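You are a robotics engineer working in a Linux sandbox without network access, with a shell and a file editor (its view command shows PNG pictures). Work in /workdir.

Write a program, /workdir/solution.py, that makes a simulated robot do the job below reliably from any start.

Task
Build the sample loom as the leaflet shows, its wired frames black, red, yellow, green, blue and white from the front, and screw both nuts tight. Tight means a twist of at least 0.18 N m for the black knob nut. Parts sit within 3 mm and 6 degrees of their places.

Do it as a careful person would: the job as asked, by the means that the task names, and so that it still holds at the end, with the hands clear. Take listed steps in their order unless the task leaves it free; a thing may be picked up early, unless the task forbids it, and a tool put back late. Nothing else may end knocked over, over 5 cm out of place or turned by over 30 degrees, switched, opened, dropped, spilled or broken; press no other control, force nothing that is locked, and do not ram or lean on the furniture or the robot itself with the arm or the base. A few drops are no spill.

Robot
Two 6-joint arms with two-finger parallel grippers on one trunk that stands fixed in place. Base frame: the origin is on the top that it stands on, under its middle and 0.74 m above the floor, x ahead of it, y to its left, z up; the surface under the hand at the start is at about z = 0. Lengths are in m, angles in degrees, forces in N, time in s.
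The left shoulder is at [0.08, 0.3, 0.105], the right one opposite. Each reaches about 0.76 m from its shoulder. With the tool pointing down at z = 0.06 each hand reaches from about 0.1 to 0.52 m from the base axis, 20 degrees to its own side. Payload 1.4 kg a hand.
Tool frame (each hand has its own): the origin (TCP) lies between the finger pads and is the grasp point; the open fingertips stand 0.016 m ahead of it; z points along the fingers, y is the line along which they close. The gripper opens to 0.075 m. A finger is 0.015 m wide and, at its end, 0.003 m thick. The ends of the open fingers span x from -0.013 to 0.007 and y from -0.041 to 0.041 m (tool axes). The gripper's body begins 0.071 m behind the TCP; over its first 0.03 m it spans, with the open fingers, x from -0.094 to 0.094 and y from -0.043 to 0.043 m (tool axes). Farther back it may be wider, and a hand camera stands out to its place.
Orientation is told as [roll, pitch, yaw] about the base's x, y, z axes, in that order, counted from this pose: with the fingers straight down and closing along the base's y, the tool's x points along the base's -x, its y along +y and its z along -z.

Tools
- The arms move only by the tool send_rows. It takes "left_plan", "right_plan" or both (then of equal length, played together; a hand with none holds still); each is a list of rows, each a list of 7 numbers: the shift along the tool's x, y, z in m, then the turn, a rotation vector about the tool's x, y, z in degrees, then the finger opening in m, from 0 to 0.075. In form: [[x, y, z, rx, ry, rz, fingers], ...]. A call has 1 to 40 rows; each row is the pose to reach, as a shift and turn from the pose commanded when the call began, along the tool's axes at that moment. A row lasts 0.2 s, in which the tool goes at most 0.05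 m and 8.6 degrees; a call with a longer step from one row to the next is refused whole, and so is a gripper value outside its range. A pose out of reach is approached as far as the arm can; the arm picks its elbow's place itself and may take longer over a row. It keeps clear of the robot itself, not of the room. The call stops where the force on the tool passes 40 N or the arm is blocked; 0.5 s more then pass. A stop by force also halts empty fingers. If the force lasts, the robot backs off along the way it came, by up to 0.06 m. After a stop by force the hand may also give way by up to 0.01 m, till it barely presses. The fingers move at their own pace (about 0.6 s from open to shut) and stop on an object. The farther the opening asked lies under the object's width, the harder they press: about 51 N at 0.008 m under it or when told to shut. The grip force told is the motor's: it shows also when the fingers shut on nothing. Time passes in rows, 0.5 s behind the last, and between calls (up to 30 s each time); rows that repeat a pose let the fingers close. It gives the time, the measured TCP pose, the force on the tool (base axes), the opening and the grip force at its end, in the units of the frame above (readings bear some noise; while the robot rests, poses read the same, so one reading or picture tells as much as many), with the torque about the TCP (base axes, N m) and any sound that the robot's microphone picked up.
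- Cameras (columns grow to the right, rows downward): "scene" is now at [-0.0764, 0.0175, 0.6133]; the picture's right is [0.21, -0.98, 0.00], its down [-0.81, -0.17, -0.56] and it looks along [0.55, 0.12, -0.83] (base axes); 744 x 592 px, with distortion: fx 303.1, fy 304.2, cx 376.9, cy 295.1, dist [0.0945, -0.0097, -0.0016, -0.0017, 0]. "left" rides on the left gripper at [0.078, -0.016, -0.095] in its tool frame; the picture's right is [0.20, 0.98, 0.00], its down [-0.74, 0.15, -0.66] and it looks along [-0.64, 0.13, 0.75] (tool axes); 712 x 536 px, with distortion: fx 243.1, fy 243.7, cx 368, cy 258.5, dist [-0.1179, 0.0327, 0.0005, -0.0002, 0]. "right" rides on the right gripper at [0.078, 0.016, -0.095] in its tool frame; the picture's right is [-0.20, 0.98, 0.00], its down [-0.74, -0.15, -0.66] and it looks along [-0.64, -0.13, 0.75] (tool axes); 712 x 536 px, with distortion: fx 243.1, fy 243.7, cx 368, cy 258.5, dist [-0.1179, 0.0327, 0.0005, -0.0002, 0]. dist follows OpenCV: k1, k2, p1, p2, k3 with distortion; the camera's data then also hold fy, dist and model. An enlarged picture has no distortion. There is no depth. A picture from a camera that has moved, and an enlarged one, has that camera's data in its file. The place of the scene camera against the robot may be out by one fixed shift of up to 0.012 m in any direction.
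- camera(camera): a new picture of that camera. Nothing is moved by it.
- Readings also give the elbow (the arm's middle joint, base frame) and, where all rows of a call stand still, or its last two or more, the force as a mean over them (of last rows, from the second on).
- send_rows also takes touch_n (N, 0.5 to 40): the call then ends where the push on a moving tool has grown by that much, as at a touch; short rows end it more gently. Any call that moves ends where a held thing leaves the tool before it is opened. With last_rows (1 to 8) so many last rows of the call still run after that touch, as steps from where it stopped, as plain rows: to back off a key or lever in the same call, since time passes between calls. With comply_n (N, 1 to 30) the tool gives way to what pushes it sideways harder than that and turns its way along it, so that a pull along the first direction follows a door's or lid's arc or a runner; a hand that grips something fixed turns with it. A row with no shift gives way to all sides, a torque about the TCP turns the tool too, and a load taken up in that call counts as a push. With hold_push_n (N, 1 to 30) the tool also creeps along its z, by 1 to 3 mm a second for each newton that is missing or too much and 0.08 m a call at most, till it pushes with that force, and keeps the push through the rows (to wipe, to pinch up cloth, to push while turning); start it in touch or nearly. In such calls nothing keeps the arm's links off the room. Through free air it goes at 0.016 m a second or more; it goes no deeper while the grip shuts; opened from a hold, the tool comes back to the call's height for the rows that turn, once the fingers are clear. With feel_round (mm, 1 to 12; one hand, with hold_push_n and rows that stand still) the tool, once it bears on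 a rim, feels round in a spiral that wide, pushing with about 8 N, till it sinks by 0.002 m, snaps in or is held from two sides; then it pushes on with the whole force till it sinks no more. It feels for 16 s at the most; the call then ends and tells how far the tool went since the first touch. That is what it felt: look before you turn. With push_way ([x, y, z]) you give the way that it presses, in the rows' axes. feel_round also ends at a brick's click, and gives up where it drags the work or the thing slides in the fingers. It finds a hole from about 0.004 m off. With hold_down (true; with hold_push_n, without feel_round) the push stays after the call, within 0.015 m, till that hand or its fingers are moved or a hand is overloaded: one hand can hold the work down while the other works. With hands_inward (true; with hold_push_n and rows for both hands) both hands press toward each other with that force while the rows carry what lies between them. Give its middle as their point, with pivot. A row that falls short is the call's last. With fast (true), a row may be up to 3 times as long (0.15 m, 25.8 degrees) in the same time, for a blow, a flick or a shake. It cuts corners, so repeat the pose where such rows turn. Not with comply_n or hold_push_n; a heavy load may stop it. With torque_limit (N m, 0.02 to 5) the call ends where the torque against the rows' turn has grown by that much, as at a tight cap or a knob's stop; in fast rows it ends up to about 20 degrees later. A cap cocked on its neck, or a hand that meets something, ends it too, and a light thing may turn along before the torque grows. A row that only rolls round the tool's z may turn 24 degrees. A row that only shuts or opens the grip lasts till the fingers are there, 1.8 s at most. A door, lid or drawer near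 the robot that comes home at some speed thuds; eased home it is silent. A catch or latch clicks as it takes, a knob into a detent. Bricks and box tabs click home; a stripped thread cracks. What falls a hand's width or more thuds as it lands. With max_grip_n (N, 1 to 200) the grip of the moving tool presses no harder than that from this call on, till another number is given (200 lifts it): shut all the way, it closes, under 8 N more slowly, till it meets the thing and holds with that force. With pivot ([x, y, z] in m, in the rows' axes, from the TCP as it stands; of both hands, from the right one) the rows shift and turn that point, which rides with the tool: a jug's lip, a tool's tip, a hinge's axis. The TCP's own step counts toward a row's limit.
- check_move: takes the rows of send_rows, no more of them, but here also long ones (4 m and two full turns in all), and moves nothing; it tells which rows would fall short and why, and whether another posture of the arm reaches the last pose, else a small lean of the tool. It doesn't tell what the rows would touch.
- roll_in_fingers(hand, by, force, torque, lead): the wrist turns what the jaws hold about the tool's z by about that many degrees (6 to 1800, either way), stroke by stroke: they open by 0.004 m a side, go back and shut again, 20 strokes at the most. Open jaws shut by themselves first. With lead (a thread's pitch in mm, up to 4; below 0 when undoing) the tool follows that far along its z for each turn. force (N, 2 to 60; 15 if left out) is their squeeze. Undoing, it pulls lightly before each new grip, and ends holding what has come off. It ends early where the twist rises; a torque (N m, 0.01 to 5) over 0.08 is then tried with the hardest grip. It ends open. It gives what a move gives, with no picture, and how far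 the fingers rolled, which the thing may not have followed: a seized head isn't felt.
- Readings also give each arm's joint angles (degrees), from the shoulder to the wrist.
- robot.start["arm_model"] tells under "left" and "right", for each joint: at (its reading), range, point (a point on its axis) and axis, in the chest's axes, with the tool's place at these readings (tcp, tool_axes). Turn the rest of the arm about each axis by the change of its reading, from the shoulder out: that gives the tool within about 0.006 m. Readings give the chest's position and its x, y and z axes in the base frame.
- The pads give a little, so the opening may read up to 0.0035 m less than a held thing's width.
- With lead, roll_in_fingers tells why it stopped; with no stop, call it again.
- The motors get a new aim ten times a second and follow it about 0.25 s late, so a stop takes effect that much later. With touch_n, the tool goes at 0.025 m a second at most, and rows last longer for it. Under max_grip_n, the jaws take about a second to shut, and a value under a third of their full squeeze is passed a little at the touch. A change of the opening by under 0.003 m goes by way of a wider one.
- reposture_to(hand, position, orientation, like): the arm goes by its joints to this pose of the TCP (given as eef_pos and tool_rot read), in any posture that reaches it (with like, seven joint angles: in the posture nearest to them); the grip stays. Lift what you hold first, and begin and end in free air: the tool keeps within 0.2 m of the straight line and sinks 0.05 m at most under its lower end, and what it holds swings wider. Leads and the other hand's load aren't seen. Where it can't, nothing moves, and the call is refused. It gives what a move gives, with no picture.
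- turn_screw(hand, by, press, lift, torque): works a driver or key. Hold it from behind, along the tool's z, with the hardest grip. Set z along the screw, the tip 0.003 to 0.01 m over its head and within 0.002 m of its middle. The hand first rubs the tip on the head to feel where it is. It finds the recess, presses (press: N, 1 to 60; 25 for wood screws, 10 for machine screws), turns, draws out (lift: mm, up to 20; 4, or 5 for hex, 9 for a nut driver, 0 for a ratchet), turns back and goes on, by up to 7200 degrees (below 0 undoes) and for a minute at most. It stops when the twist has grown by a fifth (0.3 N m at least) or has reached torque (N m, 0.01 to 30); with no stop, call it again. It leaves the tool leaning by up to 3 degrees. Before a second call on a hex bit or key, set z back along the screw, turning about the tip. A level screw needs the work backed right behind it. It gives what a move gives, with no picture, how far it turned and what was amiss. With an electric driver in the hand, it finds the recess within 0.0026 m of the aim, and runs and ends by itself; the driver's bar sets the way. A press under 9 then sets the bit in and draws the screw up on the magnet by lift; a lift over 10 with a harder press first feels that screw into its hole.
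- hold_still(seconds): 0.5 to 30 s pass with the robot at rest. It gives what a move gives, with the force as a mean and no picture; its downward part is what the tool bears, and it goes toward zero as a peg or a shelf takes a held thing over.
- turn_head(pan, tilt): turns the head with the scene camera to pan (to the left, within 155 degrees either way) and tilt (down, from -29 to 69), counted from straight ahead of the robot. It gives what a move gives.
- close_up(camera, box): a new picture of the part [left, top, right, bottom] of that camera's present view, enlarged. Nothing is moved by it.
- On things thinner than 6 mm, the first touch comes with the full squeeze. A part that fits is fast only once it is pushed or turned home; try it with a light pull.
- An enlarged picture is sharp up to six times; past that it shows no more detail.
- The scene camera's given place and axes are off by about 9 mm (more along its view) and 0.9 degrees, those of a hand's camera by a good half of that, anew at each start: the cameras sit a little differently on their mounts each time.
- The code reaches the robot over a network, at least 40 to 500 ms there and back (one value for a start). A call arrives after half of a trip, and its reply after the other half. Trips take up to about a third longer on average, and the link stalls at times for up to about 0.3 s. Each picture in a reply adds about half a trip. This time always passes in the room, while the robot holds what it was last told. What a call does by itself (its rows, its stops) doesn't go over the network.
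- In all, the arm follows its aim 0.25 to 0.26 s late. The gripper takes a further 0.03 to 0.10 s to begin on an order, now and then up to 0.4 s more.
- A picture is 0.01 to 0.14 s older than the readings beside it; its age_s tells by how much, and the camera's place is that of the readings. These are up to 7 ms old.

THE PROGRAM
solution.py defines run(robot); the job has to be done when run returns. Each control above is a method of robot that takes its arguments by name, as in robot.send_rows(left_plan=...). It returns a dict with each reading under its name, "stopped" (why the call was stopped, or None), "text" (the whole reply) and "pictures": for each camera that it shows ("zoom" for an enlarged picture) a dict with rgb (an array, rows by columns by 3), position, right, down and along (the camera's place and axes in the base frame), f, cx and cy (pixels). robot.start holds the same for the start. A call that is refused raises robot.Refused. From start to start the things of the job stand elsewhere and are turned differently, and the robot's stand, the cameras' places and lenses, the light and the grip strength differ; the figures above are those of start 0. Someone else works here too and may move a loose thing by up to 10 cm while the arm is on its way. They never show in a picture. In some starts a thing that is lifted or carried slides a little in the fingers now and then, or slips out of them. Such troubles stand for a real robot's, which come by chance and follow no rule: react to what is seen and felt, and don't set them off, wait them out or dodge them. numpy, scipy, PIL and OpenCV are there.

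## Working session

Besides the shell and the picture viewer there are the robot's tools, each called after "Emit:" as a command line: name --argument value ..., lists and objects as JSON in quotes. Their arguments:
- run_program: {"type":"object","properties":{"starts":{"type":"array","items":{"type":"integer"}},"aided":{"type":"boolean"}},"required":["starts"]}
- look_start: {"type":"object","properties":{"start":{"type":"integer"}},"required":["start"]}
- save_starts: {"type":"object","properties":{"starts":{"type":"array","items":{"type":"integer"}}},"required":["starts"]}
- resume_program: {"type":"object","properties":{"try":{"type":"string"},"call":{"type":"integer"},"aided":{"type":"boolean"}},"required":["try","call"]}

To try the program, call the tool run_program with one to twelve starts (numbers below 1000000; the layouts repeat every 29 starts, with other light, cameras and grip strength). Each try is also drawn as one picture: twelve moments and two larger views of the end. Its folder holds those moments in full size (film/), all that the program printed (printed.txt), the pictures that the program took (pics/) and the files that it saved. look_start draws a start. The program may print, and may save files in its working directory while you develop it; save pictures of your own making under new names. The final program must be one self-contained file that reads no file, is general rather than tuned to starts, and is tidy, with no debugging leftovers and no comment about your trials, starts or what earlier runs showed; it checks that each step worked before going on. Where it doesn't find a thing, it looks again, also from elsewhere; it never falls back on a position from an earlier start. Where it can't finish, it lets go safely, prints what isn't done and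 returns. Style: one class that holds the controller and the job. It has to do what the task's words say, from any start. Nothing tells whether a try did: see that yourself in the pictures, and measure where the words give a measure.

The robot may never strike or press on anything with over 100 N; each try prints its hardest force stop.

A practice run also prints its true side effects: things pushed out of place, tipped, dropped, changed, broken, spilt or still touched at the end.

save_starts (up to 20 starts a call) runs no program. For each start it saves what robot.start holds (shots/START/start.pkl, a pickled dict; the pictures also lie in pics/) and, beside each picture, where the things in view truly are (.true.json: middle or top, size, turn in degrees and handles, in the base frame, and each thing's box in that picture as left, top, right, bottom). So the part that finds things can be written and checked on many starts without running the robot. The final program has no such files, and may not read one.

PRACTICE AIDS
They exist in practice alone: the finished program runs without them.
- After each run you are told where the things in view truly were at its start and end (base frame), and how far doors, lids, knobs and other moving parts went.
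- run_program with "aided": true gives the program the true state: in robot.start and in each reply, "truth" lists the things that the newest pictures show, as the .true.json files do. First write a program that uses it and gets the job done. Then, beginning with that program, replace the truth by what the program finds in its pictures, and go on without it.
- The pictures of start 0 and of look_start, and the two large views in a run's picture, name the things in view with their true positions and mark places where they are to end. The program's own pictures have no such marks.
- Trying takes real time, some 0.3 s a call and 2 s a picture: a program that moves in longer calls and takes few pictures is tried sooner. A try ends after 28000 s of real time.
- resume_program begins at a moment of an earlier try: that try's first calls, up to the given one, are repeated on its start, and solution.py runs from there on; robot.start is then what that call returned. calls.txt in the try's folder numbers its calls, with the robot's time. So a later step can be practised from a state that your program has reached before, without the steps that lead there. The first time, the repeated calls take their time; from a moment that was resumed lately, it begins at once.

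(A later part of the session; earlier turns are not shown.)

```bash
cd /workdir; cat src/e1_search.py src/e2_trace.py src/f1_grips.py src/f2_paths.py
```

```text
# ---------------------------------------------------------------- searching a picture

def projection(shot):
    """The matrix that takes points of the base frame into an undistorted picture."""
    return np.vstack([np.c_[np.diag(shot.focal), shot.centre], [0, 0, 1]]) @ inverse(place_of(shot.camera))[:3]


def overhead(shot, scenery, points, pitch):
    """The picture as if the camera looked straight down, and a mask of where it shows none of the scenery."""
    eye = place_of(shot.camera)[:3, 3]
    flat = (points - eye)[:, :2] * [1, -1] * eye[2] / np.maximum(eye[2] - points[:, 2:], 0.4 * eye[2]) / pitch
    view = SimpleNamespace(camera=make_body('overhead', pose(eye, rot('x', 180))), blurred={}, dist=np.zeros(5),
                           focal=np.full(2, eye[2] / pitch), centre=8 - flat.min(0), size=np.ptp(flat, axis=0).astype(int) + 16)
    warp = projection(shot)[:, :3] @ np.linalg.inv(projection(view)[:, :3])
    blur = max(0.5, 0.4 * shot.focal[0] * pitch / np.linalg.norm(points.mean(0) - eye))
    view.image = cv2.warpPerspective(cv2.GaussianBlur(shot.image, (0, 0), blur), warp, tuple(view.size),
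                                     flags=cv2.INTER_LINEAR | cv2.WARP_INVERSE_MAP, borderMode=cv2.BORDER_REPLICATE)
    grid = np.stack(np.meshgrid(*[(np.arange(size // 4) + 0.5) * size / (size // 4) for size in view.size]), -1)
    rays = unit(np.c_[(grid.reshape(-1, 2) - view.centre) / view.focal * [1, -1], -np.ones(grid.size // 2)])
    clear = (cast(eye, rays, [(b.shape, place_of(b)) for b in scenery])[3] < 0) & in_picture(shot, pixels(shot, eye + rays))
    return view, cv2.resize(clear.reshape(grid.shape[:2]).astype('f4'), tuple(view.size))


def spot(shot, shape, rests, scenery, centre, half, step=0.004):
    """Lays a shape's outline on an undistorted picture, in each way of resting, at each place of a grid.

    Returns the best poses round the centre with their scores, the best first.
    """
    reach = carry(np.array(rests), shape.corners).reshape(-1, 3)
    reach = np.array([reach.min(0), reach.max(0)]) + np.outer((-1, 1), [*half, 0])
    view, mask = overhead(shot, scenery, centre + np.array(list(itertools.product(*reach.T))), 0.45 * step)
    levels = np.log(cv2.GaussianBlur(view.image, (0, 0), 0.6) + 15)
    slopes = [cv2.Sobel(levels, -1, *way, scale=0.3) for way in ((1, 0), (0, 1))]
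    project, ways, answers = projection(view), {}, {}

    def answer(way, unsigned, *signed):
        if way not in ways:
            cos, sin = np.cos(way * np.pi / 8), np.sin(way * np.pi / 8)
            ways[way] = (cv2.addWeighted(slopes[0], cos, slopes[1], sin, 0),
                         np.abs(cv2.addWeighted(slopes[0], -sin, slopes[1], cos, 0) @ LUMA))
        across, askew = ways[way]
        response = np.abs(across @ LUMA) * (unsigned / 4) + across @ (np.array(signed, 'f4') / 4) - askew
        return (cv2.dilate(saturate(response), np.ones((3, 3))) - 0.15) * mask

    size = tuple((2 * np.asarray(half) / step + 1).astype(int))
    corner = np.array([-half[0], -half[1], 0])
    best, which = np.zeros(size[::-1], 'f4'), np.zeros(size[::-1], int)
    for index, rest in enumerate(rests):
        body = make_body('sought', pose(centre) @ rest, shape)
        marks = visible_edges(view, [body], [body], 0.7, 60)
        if len(marks.owner) < FEWEST_EDGES:
            continue
        rows = np.searchsorted(np.cumsum(marks.weight), (np.arange(48) + 0.5) / 48 * marks.weight.sum())
        keys = np.c_[np.arctan2(marks.normal[:, 1], marks.normal[:, 0]) * 8 / np.pi, 4 * marks.unsigned, 4 * marks.signed]
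        total = np.zeros_like(best)
        for key, point in zip(map(tuple, np.round(keys[rows]).tolist()), carry(body.T, marks.local[rows]) + corner):
            if key not in answers:
                answers[key] = answer(*key)
            grid = np.c_[project[:, :2] * step, project @ np.r_[point, 1]]
            total += cv2.warpPerspective(answers[key], grid, size, flags=cv2.INTER_NEAREST | cv2.WARP_INVERSE_MAP)
        which[total > best], best = index, np.maximum(best, total)
    rows, columns = np.nonzero((best == cv2.dilate(best, np.ones((7, 7)))) & (best > 4))
    found = [(best[r, c] / 48, pose(centre + corner + [c * step, r * step, 0]) @ rests[which[r, c]])
             for r, c in zip(rows, columns)]
    return sorted(found, key=lambda entry: -entry[0])[:40]


def colour_misfit(shot, body, scenery, rng):
    """How far a thing's hue, taken against the table's, is from its drawing's."""
    eye, T = place_of(shot.camera)[:3, 3], place_of(body)
    near = rng.uniform(body.shape.low, body.shape.high, (300, 3))
    points = carry(T, np.vstack([near, near + rng.normal(0, 0.05, near.shape)]))
    points = points[in_picture(shot, pixels(shot, points))]
    _, material, _, met = cast(eye, unit(points - eye), [(b.shape, place_of(b)) for b in [body] + scenery])
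    if min((met == 0).sum(), (met < 0).sum()) < 10:
        return 0.0
    excess = np.log(colours_at(shot, pixels(shot, points), 0.8) + 15) - LOG_COLOURS[material]
    return np.std(np.median(excess[met == 0], axis=0) - np.median(excess[met < 0], axis=0))


def top_colour(shot, T):
    """The colour, as logarithms, along the top bar of a wired frame."""
    points = np.array([(0, y, z) for y, z in ((-45, 62), (-30, 62), (30, 62), (45, 62), (-5, 82), (5, 82))]) * MM
    return np.log(np.median(colours_at(shot, pixels(shot, carry(T, points)), 0.8), axis=0) + 15)


def name_colours(colours):
    """The frames' names for six colours, whatever the light's own colour."""
    expected = LOG_COLOURS[[MATERIALS.index(name) for name in FRAMES]]
    misfit = ((colours - colours.mean(0))[:, None] - (expected - expected.mean(0))) @ (np.eye(3) - 0.2)
    return [FRAMES[index] for index in linear_sum_assignment((misfit ** 2).sum(-1))[1]]


# ---------------------------------------------------------------- searching for a part that may lie any way

TABLE = np.array([[0.0, -0.6], [0.75, 0.8]])
VOXEL, BLOCK = 0.004, (111, 111, 55)


def material_misfit(image, colour):
    """How unlike each pixel is to a material of that colour, in light or in shade."""
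    shade = np.log((image @ LUMA + 2) / (colour @ LUMA + 2))
    tint = np.log((image + 15) / (np.minimum(np.exp(shade)[..., None] * colour, 255) + 15))
    return np.log1p(tint.var(-1) / 0.025 ** 2 + (shade / np.where(shade > 0, 0.35, 0.7)) ** 2)


def likeness(shot, shape):
    """Half-size pictures of how much better a part's colour explains each pixel than the scenery, and of its distance."""
    camera, size = place_of(shot.camera), shot.size // 2
    image = cv2.resize(cv2.GaussianBlur(shot.image, (0, 0), 0.8), tuple(size), interpolation=cv2.INTER_AREA)
    grid = np.stack(np.meshgrid(*[2 * np.arange(n) + 0.5 for n in size]), -1).reshape(-1, 2)
    rays = unit(np.c_[(grid - shot.centre) / shot.focal, np.ones(len(grid))]) @ camera[:3, :3].T
    distance, material, _, _ = cast(camera[:3, 3], rays, [(body.shape, body.T) for body in shot.scenery])
    ends = camera[:2, 3] + rays[:, :2] * distance[:, None]
    material[((ends < TABLE[0]) | (ends > TABLE[1])).any(1)] = MATERIALS.index('paper')
    material, colours = material.reshape(size[::-1]), np.array(list(COLOURS.values()), 'f4')
    known = ~np.isin(material, [MATERIALS.index(name) for name in ('paper', 'finger')])
    if known.sum() > 500:
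        colours *= np.median(((image + 1) / colours[material])[known], axis=0)
    usual = np.full(size[::-1], 4.0)
    for index in np.unique(material):
        mask = (material == index).astype('u1')
        inside = image[cv2.erode(mask, np.ones((3, 3))) > 0]
        if len(inside) > 300 and material_misfit(np.median(inside, axis=0), colours[index]) < 2.3:
            colours[index] = np.median(inside, axis=0)
        usual = np.where(cv2.dilate(mask, np.ones((5, 5))), np.minimum(usual, material_misfit(image, colours[index])), usual)
    better = np.clip(usual - material_misfit(image, colours[shape.materials[0]]), -1.5, np.where(known, 2, 0.5))
    return better.astype('f4'), distance.reshape(known.shape).astype('f4')


def evidence(shots, shape, points):
    """How much the pictures speak for a part's filling each point of a plane or block; hidden points say nothing."""
    total, views = 0.0, 0.0
    for shot in shots:
        spots = pixels(shot, points).reshape(len(points), -1, 2).astype('f4')
        better, distance = [cv2.remap(picture, spots / 2 - 0.25, None, cv2.INTER_LINEAR, borderValue=0).reshape(points.shape[:-1])
                            for picture in likeness(shot, shape)]
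        shown = np.linalg.norm(points - place_of(shot.camera)[:3, 3], axis=-1) < distance + VOXEL
        total, views = total + better * shown, views + shown
    return total / (views + 1.5)


def evidence_block(shots, shape, low):
    """The evidence for a part in a block of cells; it cannot be inside other things, in the table or beyond the block."""
    grid = low + np.moveaxis(np.indices(BLOCK), 0, -1) * VOXEL
    block = evidence(shots, shape, grid)
    block[[0, -1]] = block[:, [0, -1]] = block[..., -1] = -0.3
    block[(grid[..., 2] < 0) | (depth_inside(grid, [(body.shape, body.T) for body in shots[0].scenery]) > 1.5 * MM)] = -1
    return block


def distinct(poses, shape, wanted):
    """The first few poses that do not lay a shape in the same place."""
    kept, least = [], 0.06 * np.linalg.norm(shape.high - shape.low)
    for T in poses:
        if len(kept) < wanted and all(
                cKDTree(carry(other, shape.corners)).query(carry(T, shape.corners))[0].max() > least for other in kept):
            kept.append(T)
    return kept


def climb(scores, poses, inner, rng):
    """Lets the best of many poses climb by random steps, each about some point of the part. The best comes first."""
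    for kept, count, stride in ((600, 40, 0.35), (200, 80, 0.2), (60, 200, 0.1)):
        poses = poses[np.argsort(-scores(poses, count))[:kept]]
        for _ in range(12):
            steps = rng.standard_normal((kept, 20, 6)) * rng.uniform(0.1, 1, (kept, 20, 1)) ** 2 * stride
            steps *= sizes(80, 85) * (rng.random((kept, 20, 6)) < 0.6) * (np.arange(20) > 0)[:, None]
            pivots = pose(rng.choice(inner, (kept, 20)))
            trials = poses[:, None] @ pivots @ nudge(steps.reshape(-1, 6)).reshape(kept, 20, 4, 4) @ inverse(pivots)
            poses = trials[np.arange(kept), scores(trials, count).argmax(1)]
    return poses[np.argsort(-scores(poses, count))]


def trace(shots, part, centre, rng):
    """Searches pictures from several sides for a part that may lie any way round a place. Returns its pose or None."""
    shape, low = part.shape, np.r_[centre[:2] - VOXEL * BLOCK[0] / 2, -2 * VOXEL]
    block, inner = evidence_block(shots, shape, low), filling(shape, 200, rng)

    def scores(poses, count=None):
        cells = np.rint((carry(poses, inner[:count]) - low) / VOXEL).astype(int)
        return block.take(np.ravel_multi_index(np.moveaxis(cells, -1, 0), BLOCK, mode='clip')).mean(-1)

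    odds = np.maximum(block, 0).ravel().astype(float) ** 3 + 1e-9
    cells = np.transpose(np.unravel_index(rng.choice(len(odds), 40000, p=odds / odds.sum()), BLOCK))
    poses = pose(low + cells * VOXEL, Rotation.random(len(cells), rng).as_matrix()) @ pose(-rng.choice(inner, len(cells)))
    guesses = distinct(climb(scores, poses, inner, rng), shape, 8)
    if part.name == 'nut':
        turns = [offset(roll=roll, yaw=yaw) for roll in range(0, 181, 20) for yaw in range(0, 360, 25)]
        guesses = distinct([pose(guesses[0][:3, 3]) @ turn for turn in turns], shape, 90)
    rests = [offset(z=shape.rest / MM, yaw=yaw) for yaw in range(0, 1 if part.name == 'nut' else 180, 4)]
    for shot in shots:
        guesses += [T for _, T in spot(shot, shape, rests, shot.scenery, centre * [1, 1, 0], (0.15, 0.15))[:2]]
    fits = [fit_to_all(shots, shape, T, rng) for T in guesses]
    support, T = max(fits, key=lambda entry: entry[0] + 0.2 * scores(entry[1]) - 0.1 * missed(part, entry[1]))
    return T if support > 0.42 else None


def colour_clue(shots, shape, span):
    """The place on the table, within a span of y, where the pictures show most of a part's colour; or None."""
    grid = np.stack(np.meshgrid(np.arange(0.05, 0.65, 0.005), np.arange(*span, 0.005), 0.02), -1)[:, :, 0]
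    patches = cv2.GaussianBlur(np.max([evidence([shot], shape, grid) for shot in shots], axis=0).clip(0.25) - 0.25, (0, 0), 3)
    return grid.reshape(-1, 3)[patches.argmax()] if patches.max() > 0.1 else None


def missed(part, T):
    """How often the fingers closed on nothing where a part seemed to be."""
    return sum(np.linalg.norm(T[:3, 3] - place) < 0.02 for place in part.missed)


def fit_to_all(shots, shape, T, rng):
    """Lays a part's edges on one picture after the other. Returns the share that found an edge, and the pose."""
    body, cov = make_body('sought', T, shape), np.kron(np.diag([1, 0]), spread(5, 6))
    body.slots = np.arange(6)
    for _ in range(2):
        support = count = 0
        for shot in shots:
            shot.camera.slots = 6 + body.slots
            cov[6:], cov[:, 6:] = 0, 0
            cov[6:, 6:] = spread(1, 0.25)
            result = fit(shot, [body], shot.scenery + [body], cov, rng, 3)
            if result is not None:
                support, count = support + result.support * result.count ** 0.5, count + result.count ** 0.5
                if result.score > 0.35:
                    body.T, cov = body.T @ nudge(result.step[:6]), result.cov
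        if support < 0.3 * count:
            break
        cov[:6, :6] += spread(1.5, 1.5)
    return support / (count + 3), body.T


# ---------------------------------------------------------------- grips

def holds(name):
    """Where a part can be pinched: place, heading of the tool, width, height of the fingertips' lowest corner, cost."""
    if name == 'side':
        return [((x, 0, z), 0, 12, z - 12, abs(x) * 0.02 + (103 - z) * 0.01) for x in (-32, -16, 0, 16, 32) for z in (103, 85)]
    if name in FRAMES:
        return [((0, 0, 72), 90, 6, 64, 0), ((0, 0, 68), 90, 6, 55, 0), ((0, 0, 73), 0, 22, 65, 0.6)]
    if name == 'nut':
        return [((0, 0, 2), 0, 29, -4, 0)]
    width, reach, depths = {'bar': (16, 45, (5,)), 'rail': (40, 60, (3.5,)), 'cloth': (22.6, 30, (8, 5.5, 3.5)),
                            'warp': (28, 30, (9, 6, 3.5))}[name]
    return [((0, y, 1), 90, width, -depth, abs(y) * 0.03 + (depths[0] - depth) * 0.4)
            for y in np.linspace(-reach, reach, 7) for depth in depths]


def symmetries(name):
    """Turns that leave a part as it is, as far as gripping and fitting it go, and what each costs."""
    rolls = range(-40, 41, 8) if name in ('cloth', 'warp') else (0,)
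    turns = list(itertools.product(range(0, 360, 10 if name == 'nut' else 180), rolls))
    return np.array([offset(yaw=yaw, pitch=roll) for yaw, roll in turns]), np.array([0.02 * abs(roll) for _, roll in turns])


def upright(name, T):
    """The same pose of a part, told with its z axis as near to upward as its symmetry allows."""
    rolls = range(0, 360, {'bar': 90, 'rail': 180, 'cloth': 45, 'warp': 45}.get(name, 360))
    return max((T @ offset(pitch=roll) for roll in rolls), key=lambda turned: turned[2, 2])


def lying(name, shape, lean):
    """A part's poses on the table when it is rolled about its length by an angle, one for each of its symmetries."""
    poses = pose(R=rot('x' if name == 'side' else 'y', lean)) @ symmetries(name)[0]
    poses[:, 2, 3] = -carry(poses, shape.corners)[..., 2].min(1)
    return poses


def make_grip(shape, mount, tools, width, costs):
    """Those of the tool's poses, in a part's frame, in which nothing of the hand but its pads meets the part."""
    fingers, housing = hand_balls(mount, (width + 2) * MM)
    clear = ((clearance(tools, fingers, [(shape, pose())], False) > 0)
             & (clearance(tools, housing, [(shape, pose())], False) > 4 * MM))
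    return SimpleNamespace(tools=tools[clear], width=width * MM, costs=costs[clear])


def fitting_grips(name, shape, mount):
    """The grips, from above, by which a part can be fitted."""
    grips = []
    for place, yaw, width, lowest, cost in holds(name):
        tilts = np.arange(-35, 61, 5)
        tools = tool_pose(np.zeros(3), yaw, tilts)
        tips, pads = carry(tools, np.array([(-3.9, 0, 16), (6.1, 0, 16)]) * MM), carry(tools, np.array([(0, 0, 9)]) * MM)
        tools[:, :2, 3] = np.array(place[:2]) * MM - pads[:, 0, :2]
        tools[:, 2, 3] = lowest * MM - tips[..., 2].min(1)
        grips.append(make_grip(shape, mount, tools, width, cost + 0.015 * np.abs(tilts - 10) + 0.08 * np.maximum(0, tilts - 45)))
    return [grip for grip in grips if len(grip.tools)]


def pinches(name):
    """Where a part that lies any way can be pinched: places, the ways along which the fingers close, and the width."""
    X, Y, Z = np.eye(3)
    if name == 'side':
        rim = [(16, 8), (48, 8), (80, 8), (112, 8), (117, 32), (96, 56), (50, 74), (32, 107), (16, 107)]
        return [([(s * x, 0, z) for x, z in rim for s in BOTH], [Y], 12),
                ([(s * 104.65, 0, z) for z in (57, 60) for s in BOTH], [X], 38.7)]
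    if name in FRAMES:
        rim = [(12, 5), (38, 5), (73, 10), (73, 31), (73, 52), (36, 57), (3, 74)]
        return [([(0, s * y, z) for y, z in rim for s in BOTH], [X], 6), ([(0, 0, 72), (0, 0, 76)], [Y], 22),
                ([(0, y, 31) for y in (-59, -32, 32, 59)], [Z], 62)]
    if name == 'nut':
        return [([(0, 0, 2)], rot('z', np.arange(0, 180, 10))[..., 0], 29)]
    along = np.outer(np.linspace(-1, 1, 7), Y)
    if name == 'rail':
        return [(90 * along, [X], 40), (np.vstack([90 * along + s * 13 * X for s in BOTH]), [Z], 12)]
    if name == 'bar':
        return [(54 * along, [X, Z], 16)]
    return [(42 * along[::2], rot('y', np.arange(0, 180, 20))[..., 0], holds(name)[0][2])]


def rescue_grips(name, shape, mount):
    """The grips, from all sides and at several depths, by which a part can be taken up to be set down better."""
    grips = []
    for places, ways, width in pinches(name):
        squares = np.array([facing(np.zeros(3), s * way) for way in ways for s in BOTH])
        turns = squares[:, None] @ pose(R=rot('z', np.arange(0, 360, 8))) @ offset(roll=90)
        reaches = np.array([6, 9, 12, 14.5] if name == 'nut' or width > 20 else [8, 12])
        pads = np.array([offset(-1, 0, -reach) for reach in reaches])
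        tools = pose(np.array(places) * MM)[:, None, None] @ turns.reshape(-1, 1, 4, 4) @ pads
        lever = np.linalg.norm(places - (shape.low + shape.high) / 2 / MM, axis=1)
        costs = np.zeros(tools.shape[:3]) + 0.01 * lever[:, None, None] + 0.05 * reaches
        grips.append(make_grip(shape, mount, tools.reshape(-1, 4, 4), width, costs.ravel()))
    return grips


def withdrawn(tools, distance):
    """Tool poses moved up, but square to the fingers' closing line, so that these pass a part on both sides.

    The steeper that line is, the more the tool goes back along the fingers instead.
    """
    closing, back = tools[..., :3, 1], -tools[..., :3, 2]
    way = unit([0, 0, 1] - closing * closing[..., 2:] + back * 3 * np.maximum(0, np.abs(closing[..., 2:]) - 0.7))
    return pose(tools[..., :3, 3] + way * np.asarray(distance)[..., None] / np.maximum(way[..., 2:], 0.5), tools[..., :3, :3])


def height_to_clear(tools, shape, T):
    """How far the tool has to rise for its fingertips to be well above a part."""
    tips = carry(tools, np.array([(0, 0, 0.016)]))[..., 0, 2]
    return np.clip(carry(T, shape.corners)[:, 2].max() + 0.022 - tips, 0.025, 0.09)


def slides_off(tools, shape, T, balls):
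    """Whether the open hand, as the balls fill it, can be taken up from a part without meeting it."""
    rises = height_to_clear(tools, shape, T)
    gaps = [clearance(withdrawn(tools, share * rises), balls, [(shape, T)], False) for share in (0.25, 0.6, 1)]
    return np.min(gaps, axis=0) > 0


# ---------------------------------------------------------------- paths

JOINT_LEVERS = np.array([0.4, 0.45, 0.35, 0.25, 0.22, 0.13]) * DEG


def joint_distance(a, b):
    """Roughly how far the hand travels between two postures."""
    return np.linalg.norm((a - b) * JOINT_LEVERS, axis=-1)


def joint_line(a, b, step):
    return np.linspace(a, b, int(joint_distance(a, b) / step) + 2)[1:]


def plan_path(hand, start, goal, room, rng):
    """Postures to pass on the way to the goal, as far from things as can be had; None if there is no way."""
    at_start, at_goal = room(np.array([start, goal])) - 1.5 * MM
    lifted = np.array([joint_angles(hand, raised(forward(hand, np.array([start, goal])), height))
                       for height in (0, 0.03, 0.06, 0.1, 0.15, 0.2)]).clip(JOINT_LOW + 3, JOINT_HIGH - 3)
    for margin in (0.03, 0.02, 0.014, 0.01, 0.007, 0.005):
        def passable(a, b):
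            line = joint_line(a, b, max(0.012, margin))
            needed = np.minimum(at_start + 0.2 * joint_distance(line, start), at_goal + 0.2 * joint_distance(line, goal))
            return (room(line) >= np.minimum(needed, margin)).all()

        if passable(start, goal):
            return [goal]
        first, last = np.moveaxis(rng.choice(lifted, 240), 1, 0)
        middles = first + (last - first) * rng.uniform(-0.3, 1.3, (240, 1)).clip(0, 1)
        vias = np.vstack([*lifted[1:], middles + rng.standard_normal((240, 6)) * rng.uniform(2, 20, (240, 1))])
        vias = vias[(leeway(vias) > 1) & (forward(hand, vias)[:, 0, 3] < 0.66)]
        vias = vias[room(vias) >= np.minimum(margin, max(at_start, at_goal) + 0.005)]
        lengths = (joint_distance(start, vias)[:, None] + joint_distance(vias[:, None], vias) + joint_distance(vias, goal)
                   + rng.uniform(0.02, 0.12, (len(vias), len(vias))) * (1 - np.eye(len(vias))))
        leaves, arrives, tries = {}, {}, 0
        for i, j in zip(*np.unravel_index(np.argsort(lengths, axis=None), lengths.shape)):
            if i not in leaves:
                leaves[i] = passable(start, vias[i])
            if leaves[i] and j not in arrives:
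                arrives[j] = passable(vias[j], goal)
            if leaves[i] and arrives[j]:
                if i == j or passable(vias[i], vias[j]):
                    return [vias[i], goal] if i == j else [vias[i], vias[j], goal]
                tries += 1
            if tries > 60 or lengths[i, j] > joint_distance(start, goal) + 0.012 / margin:
                break
    return None


def rows_between(start, poses, shift=0.046, turn=8.0):
    """The poses with as many more between them as keep each step within a row's limits."""
    rows = []
    for T in poses:
        step = gap(start, T)
        count = int(max(np.linalg.norm(step[:3]) / shift, np.linalg.norm(step[3:]) / DEG / turn)) + 1
        rows.extend(between(start, T, np.arange(1, count + 1) / count))
        start = T
    return np.array(rows)


def best_correction(lever, error):
    """The joint step that best removes a scaled error, given that each joint that moves stops a little off."""
    best, least = np.zeros(6), error @ error
    for chosen in itertools.product((0.0, 1.0), repeat=6):
        used = lever * chosen
        step = np.linalg.solve(used.T @ used + 0.3 * np.eye(6), used.T @ error)
        cost = ((error - used @ step) ** 2).sum() + ((used * STOP_SCATTER) ** 2).sum() + 0.3 * step @ step
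        if cost < least and np.abs(step[np.array(chosen) > 0]).min(initial=1) > 0.05:
            best, least = step, cost
    return best
```

```bash
cd /workdir; cat src/g_robot.py
```

```text
# ---------------------------------------------------------------- the controller and the job

class Setback(Exception):
    """A step did not work out as planned."""
    weight = 1


class Missing(Setback):
    """A search of the whole table was in vain."""
    weight = 5


PARKED = np.array([112, 20, 55, 82, 0, 0])
ARM_ERRORS = np.array([[1.0, 1.0, 1.0, 2.0, 2.5, 3.5], [0, 0.4, 0.5, 1.5, 1.5, 0.5], [0.06] * 6])
BACKLASH = np.array([-0.12, 0, 0, 0, -0.05, -0.05])
ARM_RESIDUAL = spread(1.2, 0.3)
SLIDES = np.array([1, 0, 1, 0, 1, 0])
WIDE_SLIP = spread([6, 0.3, 6], [0.5, 10, 0.5])
SIDE_PLAY = spread([0.35, 0.35, 0.1], [0.5, 0.06, 0.12])
KIT = ('base', 'leaflet', 'full rack', 'side', 'side', 'warp', 'cloth', 'rail', 'bar', 'bar', 'nut', 'nut', 'stand')
STEPS = ([('side', offset(y=side * GROOVE, z=16)) for side in (-1, 1)]
         + [('warp', offset(80, z=51)), ('cloth', offset(-80, z=51)), ('bar', offset(111, z=68)), ('bar', offset(-111, z=68))]
         + [(name, offset(x, z=46)) for name, x in reversed(list(zip(FRAMES, SLOTS)))]
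         + [('rail', offset(z=137))] + [('nut', offset(y=side * STUD, z=151)) for side in (-1, 1)])
ENTRY = {'warp': 45, 'cloth': 45, 'bar': 20, 'rail': 24, 'nut': 12, **dict.fromkeys(FRAMES, 85)}
RUB = ((2.5, 0, 0), (-2.5, 0, 0), (0, 2, 0), (0, -2, 0), (0, 0, 1.5), (0, 0, -1.5))
HELD_UP, SEATED = 5.5 * MM, 2.8 * MM
ATTEMPTS, TRIES_PER_GRIP = 16, 5
STROKE, PITCH, LIGHT_GRIP, TIGHT = 100, 1.25 * MM, 11, 0.36
SURROUNDINGS = np.array([(x, y, 0) for x in BOTH for y in BOTH]) * 0.19
SLANTS = np.array([(rot('z', yaw) @ rot('y', slant))[:, 2] for slant in (0, 20, 40) for yaw in range(0, 360 if slant else 1, 45)])
LEANS = ((0, 0), (90, 3), (-90, 3), (180, 6))
RAISED = {'side': 3.0, 'leaflet': 3.0}
USUAL_TURNS = {'base': 15, 'full rack': 9, 'stand': 9, 'leaflet': 9, 'side': 12, 'nut': 0}
SURE = {'cloth': 0.4, 'stand': 0.42, 'bar': 0.55, 'rail': 0.55, 'nut': 0.55}


class LoomBuilder:
    """Keeps one estimate of the arms, the cameras and the things on the table, and builds the loom with it."""

    def __init__(self, robot):
        self.robot, self.rng, self.kit = robot, np.random.default_rng(0), make_kit()
        self.cov, self.tracked, self.lenses = np.zeros((0, 0)), [], {}
        self.things = [make_body('mast', pose(), self.kit['mast'])]
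        self.things += [make_body('foot', pose(place), self.kit['foot']) for place in FOOT.values()]
        self.lost = [self.add_thing(name) for name in KIT]
        self.base, self.marks, self.job = self.lost[0], self.lost[:1], None
        self.head = self.add_camera('scene', None, spread(9, 0.9))
        self.arms = [self.add_arm(hand) for hand in SIDE]
        self.sense(robot.start)
        self.calibrate_mounts()

    # ------------------------------------------------------------ the estimate

    def track(self, body, cov):
        """Takes a body into the estimate, or forgets what was known of it."""
        if not len(body.slots):
            body.slots = len(self.cov) + np.arange(len(cov))
            self.cov = np.pad(self.cov, (0, len(cov)))
            self.tracked.append(body)
        self.cov[body.slots], self.cov[:, body.slots] = 0, 0
        self.cov[np.ix_(body.slots, body.slots)] = cov
        return body

    def loosen(self, body, cov):
        self.cov[np.ix_(body.slots[-6:], body.slots[-6:])] += cov

    def fade(self, body, kept, cov):
        """Forgets a share of what was known of a body's pose."""
        slots = body.slots[-6:]
        self.cov[slots] *= np.reshape(kept, (-1, 1))
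        self.cov[:, slots] *= kept
        self.loosen(body, cov)

    def accept(self, result):
        self.cov = (result.cov + result.cov.T) / 2
        for body in self.tracked:
            body.T = body.T @ nudge(body.lever @ result.step[body.slots])
        for arm in self.arms:
            fitted = arm.tool.T
            arm.errors = arm.errors + result.step[arm.tool.slots[:-6]].reshape(3, 6)
            self.pose_arm(arm)
            arm.residual = gap(forward(arm.hand, arm.joints), fitted)
            arm.tool.T = fitted

    def motion(self, body, T):
        """How a frame at T that rides on the body moves, in its own axes, with each figure of the estimate."""
        lever = np.zeros((6, len(self.cov)))
        for link in lineage(body):
            if len(link.slots):
                lever[:, link.slots] += adjoint(inverse(T) @ place_of(link)) @ link.lever
        return lever

    def doubt(self, body, other, T):
        """The deviations of a frame at T on one body against another body."""
        lever = self.motion(body, T) - self.motion(other, T)
        return np.sqrt(np.abs(np.diag(lever @ self.cov @ lever.T)))

    def put(self, body, T, cov, parent=None):
        body.T, body.parent, body.lever = T if parent is None else inverse(place_of(parent)) @ T, parent, np.eye(6)
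        self.track(body, cov)

    def put_as_seen(self, body, T, camera):
        """Sets a thing on the table where a camera shows it, and as wrong as that camera is."""
        self.put(body, T, np.zeros((6, 6)))
        sight = carry(inverse(T), place_of(camera)[None, :3, 3])[0]
        lever = np.diag([1.0, 1, 0, 0, 0, 1])
        lever[:2, 2] = -sight[:2] / sight[2]
        lever = lever @ self.motion(camera, T)
        self.cov[body.slots] = lever @ self.cov
        self.cov[:, body.slots] = self.cov @ lever.T
        self.loosen(body, spread([4, 4, RAISED.get(body.name, 0.2)], [0.15, 0.15, 2.5]))

    def add_camera(self, name, parent, cov):
        picture = self.robot.start['pictures'][name]
        T = camera_pose(picture) if parent is None else inverse(parent.T) @ camera_pose(picture)
        camera = self.track(make_body(name, T, parent=parent), cov)
        self.lenses[name] = make_shot(picture, camera)
        return camera

    def add_arm(self, hand):
        """An arm's errors are, for each joint, an offset, a sag under its weight and a backlash."""
        T = read_pose(self.robot.start, hand)
        tool = self.track(make_body(hand, T, self.kit['palm']), np.diag(np.r_[ARM_ERRORS.ravel() ** 2, np.diag(ARM_RESIDUAL)]))
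        return SimpleNamespace(
            hand=hand, tool=tool, camera=self.add_camera(hand, tool, spread([4.5, 4.5, 5.5], 0.4)),
            fingers=[make_body('finger', pose(), self.kit[hand, side], tool) for side in BOTH],
            limbs=[make_body('limb', pose(), self.kit['limb']) for _ in range(2)],
            aim=T, read=joint_angles(hand, T), way=np.zeros(6), play=np.zeros(6), droop=np.zeros(6),
            errors=np.array([np.zeros(6), np.zeros(6), BACKLASH]), residual=np.zeros(6),
            opening=OPEN, width=OPEN, load=None, least=0.0, parked=False, synced=False, shunned=[])

    def pose_arm(self, arm):
        causes = np.array([np.ones(6), weight_on_joints(arm.hand, arm.read), arm.way])
        arm.joints = arm.read + (arm.errors * causes).sum(0)
        points, _, T = arm_chain(arm.hand, arm.joints)
        arm.tool.T = T @ nudge(arm.residual)
        slope = jacobian(arm.hand, arm.joints) * DEG
        arm.tool.lever = np.hstack([slope * cause for cause in causes] + [np.eye(6)])
        for finger, side in zip(arm.fingers, BOTH):
            finger.T = pose((0, side * arm.width / 2, 0))
        for limb, a, b in zip(arm.limbs, points[1:], points[2:]):
            limb.T = facing(a, b)

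    def sense(self, reply):
        """Follows the arms by their readings; what the arms' errors do not explain fades as they move."""
        self.reply = reply
        for arm in self.arms:
            read = joint_angles(arm.hand, read_pose(reply, arm.hand))
            moved, arm.read, arm.width = read - arm.read, read, reply[arm.hand + '_grip_width']
            arm.way = np.clip(arm.way + moved / 0.14, -1, 1)
            kept = np.exp(-np.linalg.norm(moved) / 20)
            arm.residual = arm.residual * kept
            self.fade(arm.tool, kept, (1 - kept ** 2) * ARM_RESIDUAL)
            self.pose_arm(arm)

    def call(self, control, **arguments):
        try:
            self.sense(getattr(self.robot, control)(**arguments))
        except self.robot.Refused as refusal:
            raise Setback(f'{control} was refused: {refusal}') from None
        return self.reply

    # ------------------------------------------------------------ moving

    def postures(self, arm, tools):
        return joint_angles(arm.hand, tools @ inverse(nudge(arm.residual)))

    def fixtures(self, *ignored):
        return [(body.shape, place_of(body)) for body in self.things if not among(body, ignored)]

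    def obstacles(self, arm, *ignored):
        others = [body for other in self.arms if other is not arm for body in (other.tool, *other.limbs)]
        return self.fixtures(arm.load, *ignored) + [(body.shape, place_of(body)) for body in others]

    def room(self, arm, joints, balls, obstacles):
        """How far the hand, as the balls fill it, and the forearm stay from things in each posture."""
        points, _, tools = arm_chain(arm.hand, joints)
        forearms = facing(points[:, 2], points[:, 3])
        return np.min([clearance(tools, balls, obstacles), clearance(forearms, FOREARM_BALLS, obstacles) + 0.005,
                       upper_arm_gap(arm.hand, joints, balls[::3]) - 0.012], axis=0)

    def send(self, arm, poses, **options):
        """Plays poses as rows. Returns False if the arm was stopped or could not get there."""
        rows = rows_between(arm.aim, poses)
        while len(rows):
            turned = np.cumsum(np.linalg.norm(gap(np.concatenate([[arm.aim], rows[:-1]]), rows)[:, 3:], axis=1))
            part, rows = np.split(rows, [min(40, np.searchsorted(turned, 170 * DEG))])
            steps = gap(arm.aim, part)
            plan = np.c_[steps[:, :3], steps[:, 3:] / DEG, np.full(len(part), arm.opening)]
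            reply = self.call('send_rows', **{arm.hand + '_plan': plan.tolist()}, **options)
            arm.aim, arm.parked = part[-1], False
            short = any('out of reach' in key for key in reply)
            if short:
                arm.shunned.append(arm.joints)
            if short or reply['stopped']:
                arm.aim = read_pose(reply, arm.hand)
                for each in self.arms:
                    self.sync(each)
                return False
        return True

    def sync(self, arm):
        """Makes the pose that the robot holds as commanded, which rows are counted from, equal to the aim."""
        turn = Rotation.from_matrix(arm.aim[:3, :3] @ DOWN).as_euler('xyz', degrees=True)
        try:
            reply = self.call('reposture_to', hand=arm.hand, position=arm.aim[:3, 3].tolist(), orientation=turn.tolist(),
                              like=list(self.reply[arm.hand + '_joint angles']))
            arm.synced = not reply['stopped']
        except Setback:
            arm.synced = False

    def follow(self, arm, path, free=True):
        """Leads the arm through postures. Each joint is told as much more as its friction will hold it back."""
        start, last, aim = arm.read, arm.joints.copy(), joint_angles(arm.hand, arm.aim)
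        behind, way, aims = aim - start - arm.droop, np.zeros(6), []
        for joints in path:
            going, weight = np.abs(joints - last) > 0.04, weight_on_joints(arm.hand, joints)
            way = np.where(going, np.sign(joints - last), way)
            read = joints - (arm.errors * [np.ones(6), weight, way]).sum(0)
            play = JOINT_PLAY + PLAY_PER_LOAD * np.abs(weight) + arm.play
            lead = np.maximum(play, np.minimum(way * behind, play + 0.3) * (np.abs(read - start) < 0.5) * free)
            if not aims and len(path) > 1:
                aims.append(np.where(going & (way * behind < 0.7 * play), start + arm.droop + 0.7 * way * play, aim))
            aim, last = np.where(going, read + arm.droop + way * lead, aim), np.where(going, joints, last)
            aims.append(aim)
        arrived = self.send(arm, forward(arm.hand, np.clip(aims, JOINT_LOW - [2, 2, 8, 2, 2, 2], JOINT_HIGH + 2)))
        if arrived and free and arm.synced:
            surplus = (aim - arm.read - arm.droop - way * play) * (way * arm.way > 0.9) * (np.abs(arm.read - start) > 0.12)
            arm.play = np.clip(arm.play + 0.12 * way * surplus, -0.5 * JOINT_PLAY, 0.8 * JOINT_PLAY)
            arm.droop = np.clip(arm.droop + 0.12 * surplus, -0.5, 0.5)
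        self.check_grip(arm)
        return arrived

    def check_grip(self, arm):
        if arm.load is not None and arm.width < arm.least:
            raise Setback('it slipped out of the fingers')

    def glide(self, arm, tools, pace=5.0, free=True):
        """Moves the true tool along straight lines, by so many millimetres a row; if not free, it may touch things."""
        path = self.postures(arm, rows_between(arm.tool.T, tools, pace * MM, 0.45 * pace))
        if leeway(path).min() < min(-4, leeway(arm.joints) - 1):
            arm.shunned.append(arm.joints)
            raise Setback('the way is out of reach')
        if not self.follow(arm, path, free) and free:
            raise Setback('the hand was stopped')

    def settle(self, arm, goal, focus, tolerance):
        """Brings a frame that rides on the tool to a goal, as far as the readings tell."""
        for _ in range(7):
            error = gap(arm.tool.T @ focus, goal) / tolerance
            lever = adjoint(inverse(focus)) @ jacobian(arm.hand, arm.joints) * DEG / tolerance[:, None]
            step = best_correction(lever, error)
            if np.abs(error).max() < 1 or not step.any():
                return
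            if np.abs(error).max() > 8:
                self.glide(arm, [goal @ inverse(focus)], 10)
            elif not self.follow(arm, [arm.joints + step]):
                raise Setback('the hand was stopped')

    def travel(self, arm, goal):
        """Takes the arm, and what it holds, round everything else to a posture."""
        balls, obstacles = np.vstack(hand_balls(arm.camera.T, max(arm.opening, arm.width))), self.obstacles(arm)
        if arm.load is not None:
            balls = np.vstack([balls, np.c_[carry(arm.load.T, arm.load.shape.balls[:, :3]), arm.load.shape.balls[:, 3]]])
        corners = plan_path(arm.hand, arm.joints, goal, lambda q: self.room(arm, q, balls, obstacles), self.rng)
        if corners is None:
            raise Setback('no free way for the arm')
        path, last = [], arm.joints
        for corner in corners:
            line = joint_line(last, corner, 0.03)
            path += [(last + line[0]) / 2, *line[:-1], (corner + [last, *line][-2]) / 2, corner]
            last = corner
        if not self.follow(arm, path):
            raise Setback('the arm was stopped on its way')
        self.sync(arm)
        self.check_grip(arm)

    def park(self, arm):
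        if not arm.parked:
            self.travel(arm, PARKED * [SIDE[arm.hand], 1, 1, 1, 1, 1])
            arm.parked = True

    def take_up(self, arm):
        """Clears the table for one arm."""
        for other in self.arms:
            if other is not arm:
                self.park(other)

    def set_fingers(self, arm, opening, **options):
        arm.opening = float(np.clip(opening, 0, OPEN))
        self.send(arm, [arm.aim], **options)

    # ------------------------------------------------------------ looking

    def scenery(self):
        return self.things + [body for arm in self.arms for body in (arm.tool, *arm.fingers, *arm.limbs)]

    def photograph(self, camera, points, border=12):
        """An enlarged picture that takes in the points, as far as they are in view."""
        lens = self.lenses[camera.name]
        spots = np.clip(pixels(lens, points), 0, lens.size)
        low, high = spots.min(0) - border, spots.max(0) + border
        size = lens.size * np.clip(((high - low) / lens.size).max(), 0.17, 1)
        low = np.clip((low + high - size) / 2, 0, lens.size - size)
        reply = self.robot.close_up(camera=camera.name, box=np.r_[low, low + size].astype(int).tolist())
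        if camera.parent is not None:
            self.loosen(camera.parent, spread(0.25, 0.06))
        self.loosen(camera, spread(0.04, 0.012))
        return make_shot(reply['pictures']['zoom'], camera)

    def see(self, shot, targets, enough=0.3, doubt=None):
        """Improves the estimate by a picture of the targets. Returns whether they were seen.

        Where they fit badly, they are tried again with that much more doubt about the first one's pose.
        """
        best, slots = None, np.ix_(targets[0].slots, targets[0].slots)
        for extra in [0] + [doubt] * (doubt is not None):
            cov = self.cov.copy()
            cov[slots] += extra
            result = fit(shot, targets, self.scenery(), cov, self.rng)
            if result and result.count >= (25 if targets[0].name == 'nut' else 50) and result.score > enough:
                best, enough = result, result.score + 0.05
                if result.score > 0.5:
                    break
        if best:
            self.accept(best)
        return best is not None

    def find(self, body, views, any_turn=False):
        """Searches pictures, each with its centre and half size on the table, for a thing that rests there."""
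        turn = 90 if any_turn and body.name != 'nut' else USUAL_TURNS.get(body.name, 90)
        rests = [offset(z=body.shape.rest / MM, yaw=yaw) for yaw in np.arange(-turn, turn + 1, 3)]
        others = [b for b in self.scenery() if not among(body, lineage(b))]
        found = [(score, T, shot) for shot, *area in views for score, T in spot(shot, body.shape, rests, others, *area)]
        taken = [(b.shape, place_of(b)) for b in self.things if among(b, others) and b.name not in ('stand', 'foot')]
        found = [(score - 0.2 * missed(body, T), T, shot)
                 for score, T, shot in found if clearance(T[None], body.shape.balls, taken, False)[0] > -2.5 * MM]
        found.sort(key=lambda entry: -entry[0])
        if body is self.base and len(self.marks) > 1:
            found.insert(0, (0.0, body.T, min(views, key=lambda view: np.linalg.norm(view[1] - body.T[:3, 3]))[0]))
        before, best = (body.T, body.parent, self.cov.copy()), None
        for score, T, shot in found[:4]:
            if best is not None and score < 0.8 * found[0][0]:
                break
            self.put_as_seen(body, T, shot.camera)
            result = fit(shot, [body], self.scenery() + [body], self.cov, self.rng, 2)
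            if result is not None and result.count >= 20:
                result.score -= 0.06 * missed(body, T)
                result.score -= 2 * max(0, colour_misfit(shot, body, others, self.rng) - 0.12) * (body.name in ('cloth', 'warp'))
                if result.score > (best[1].score if best else SURE.get(body.name, 0.45)):
                    best = T, result
        if best is None:
            body.T, body.parent, self.cov = before
            return False
        body.T = best[0]
        self.accept(best[1])
        return True
```

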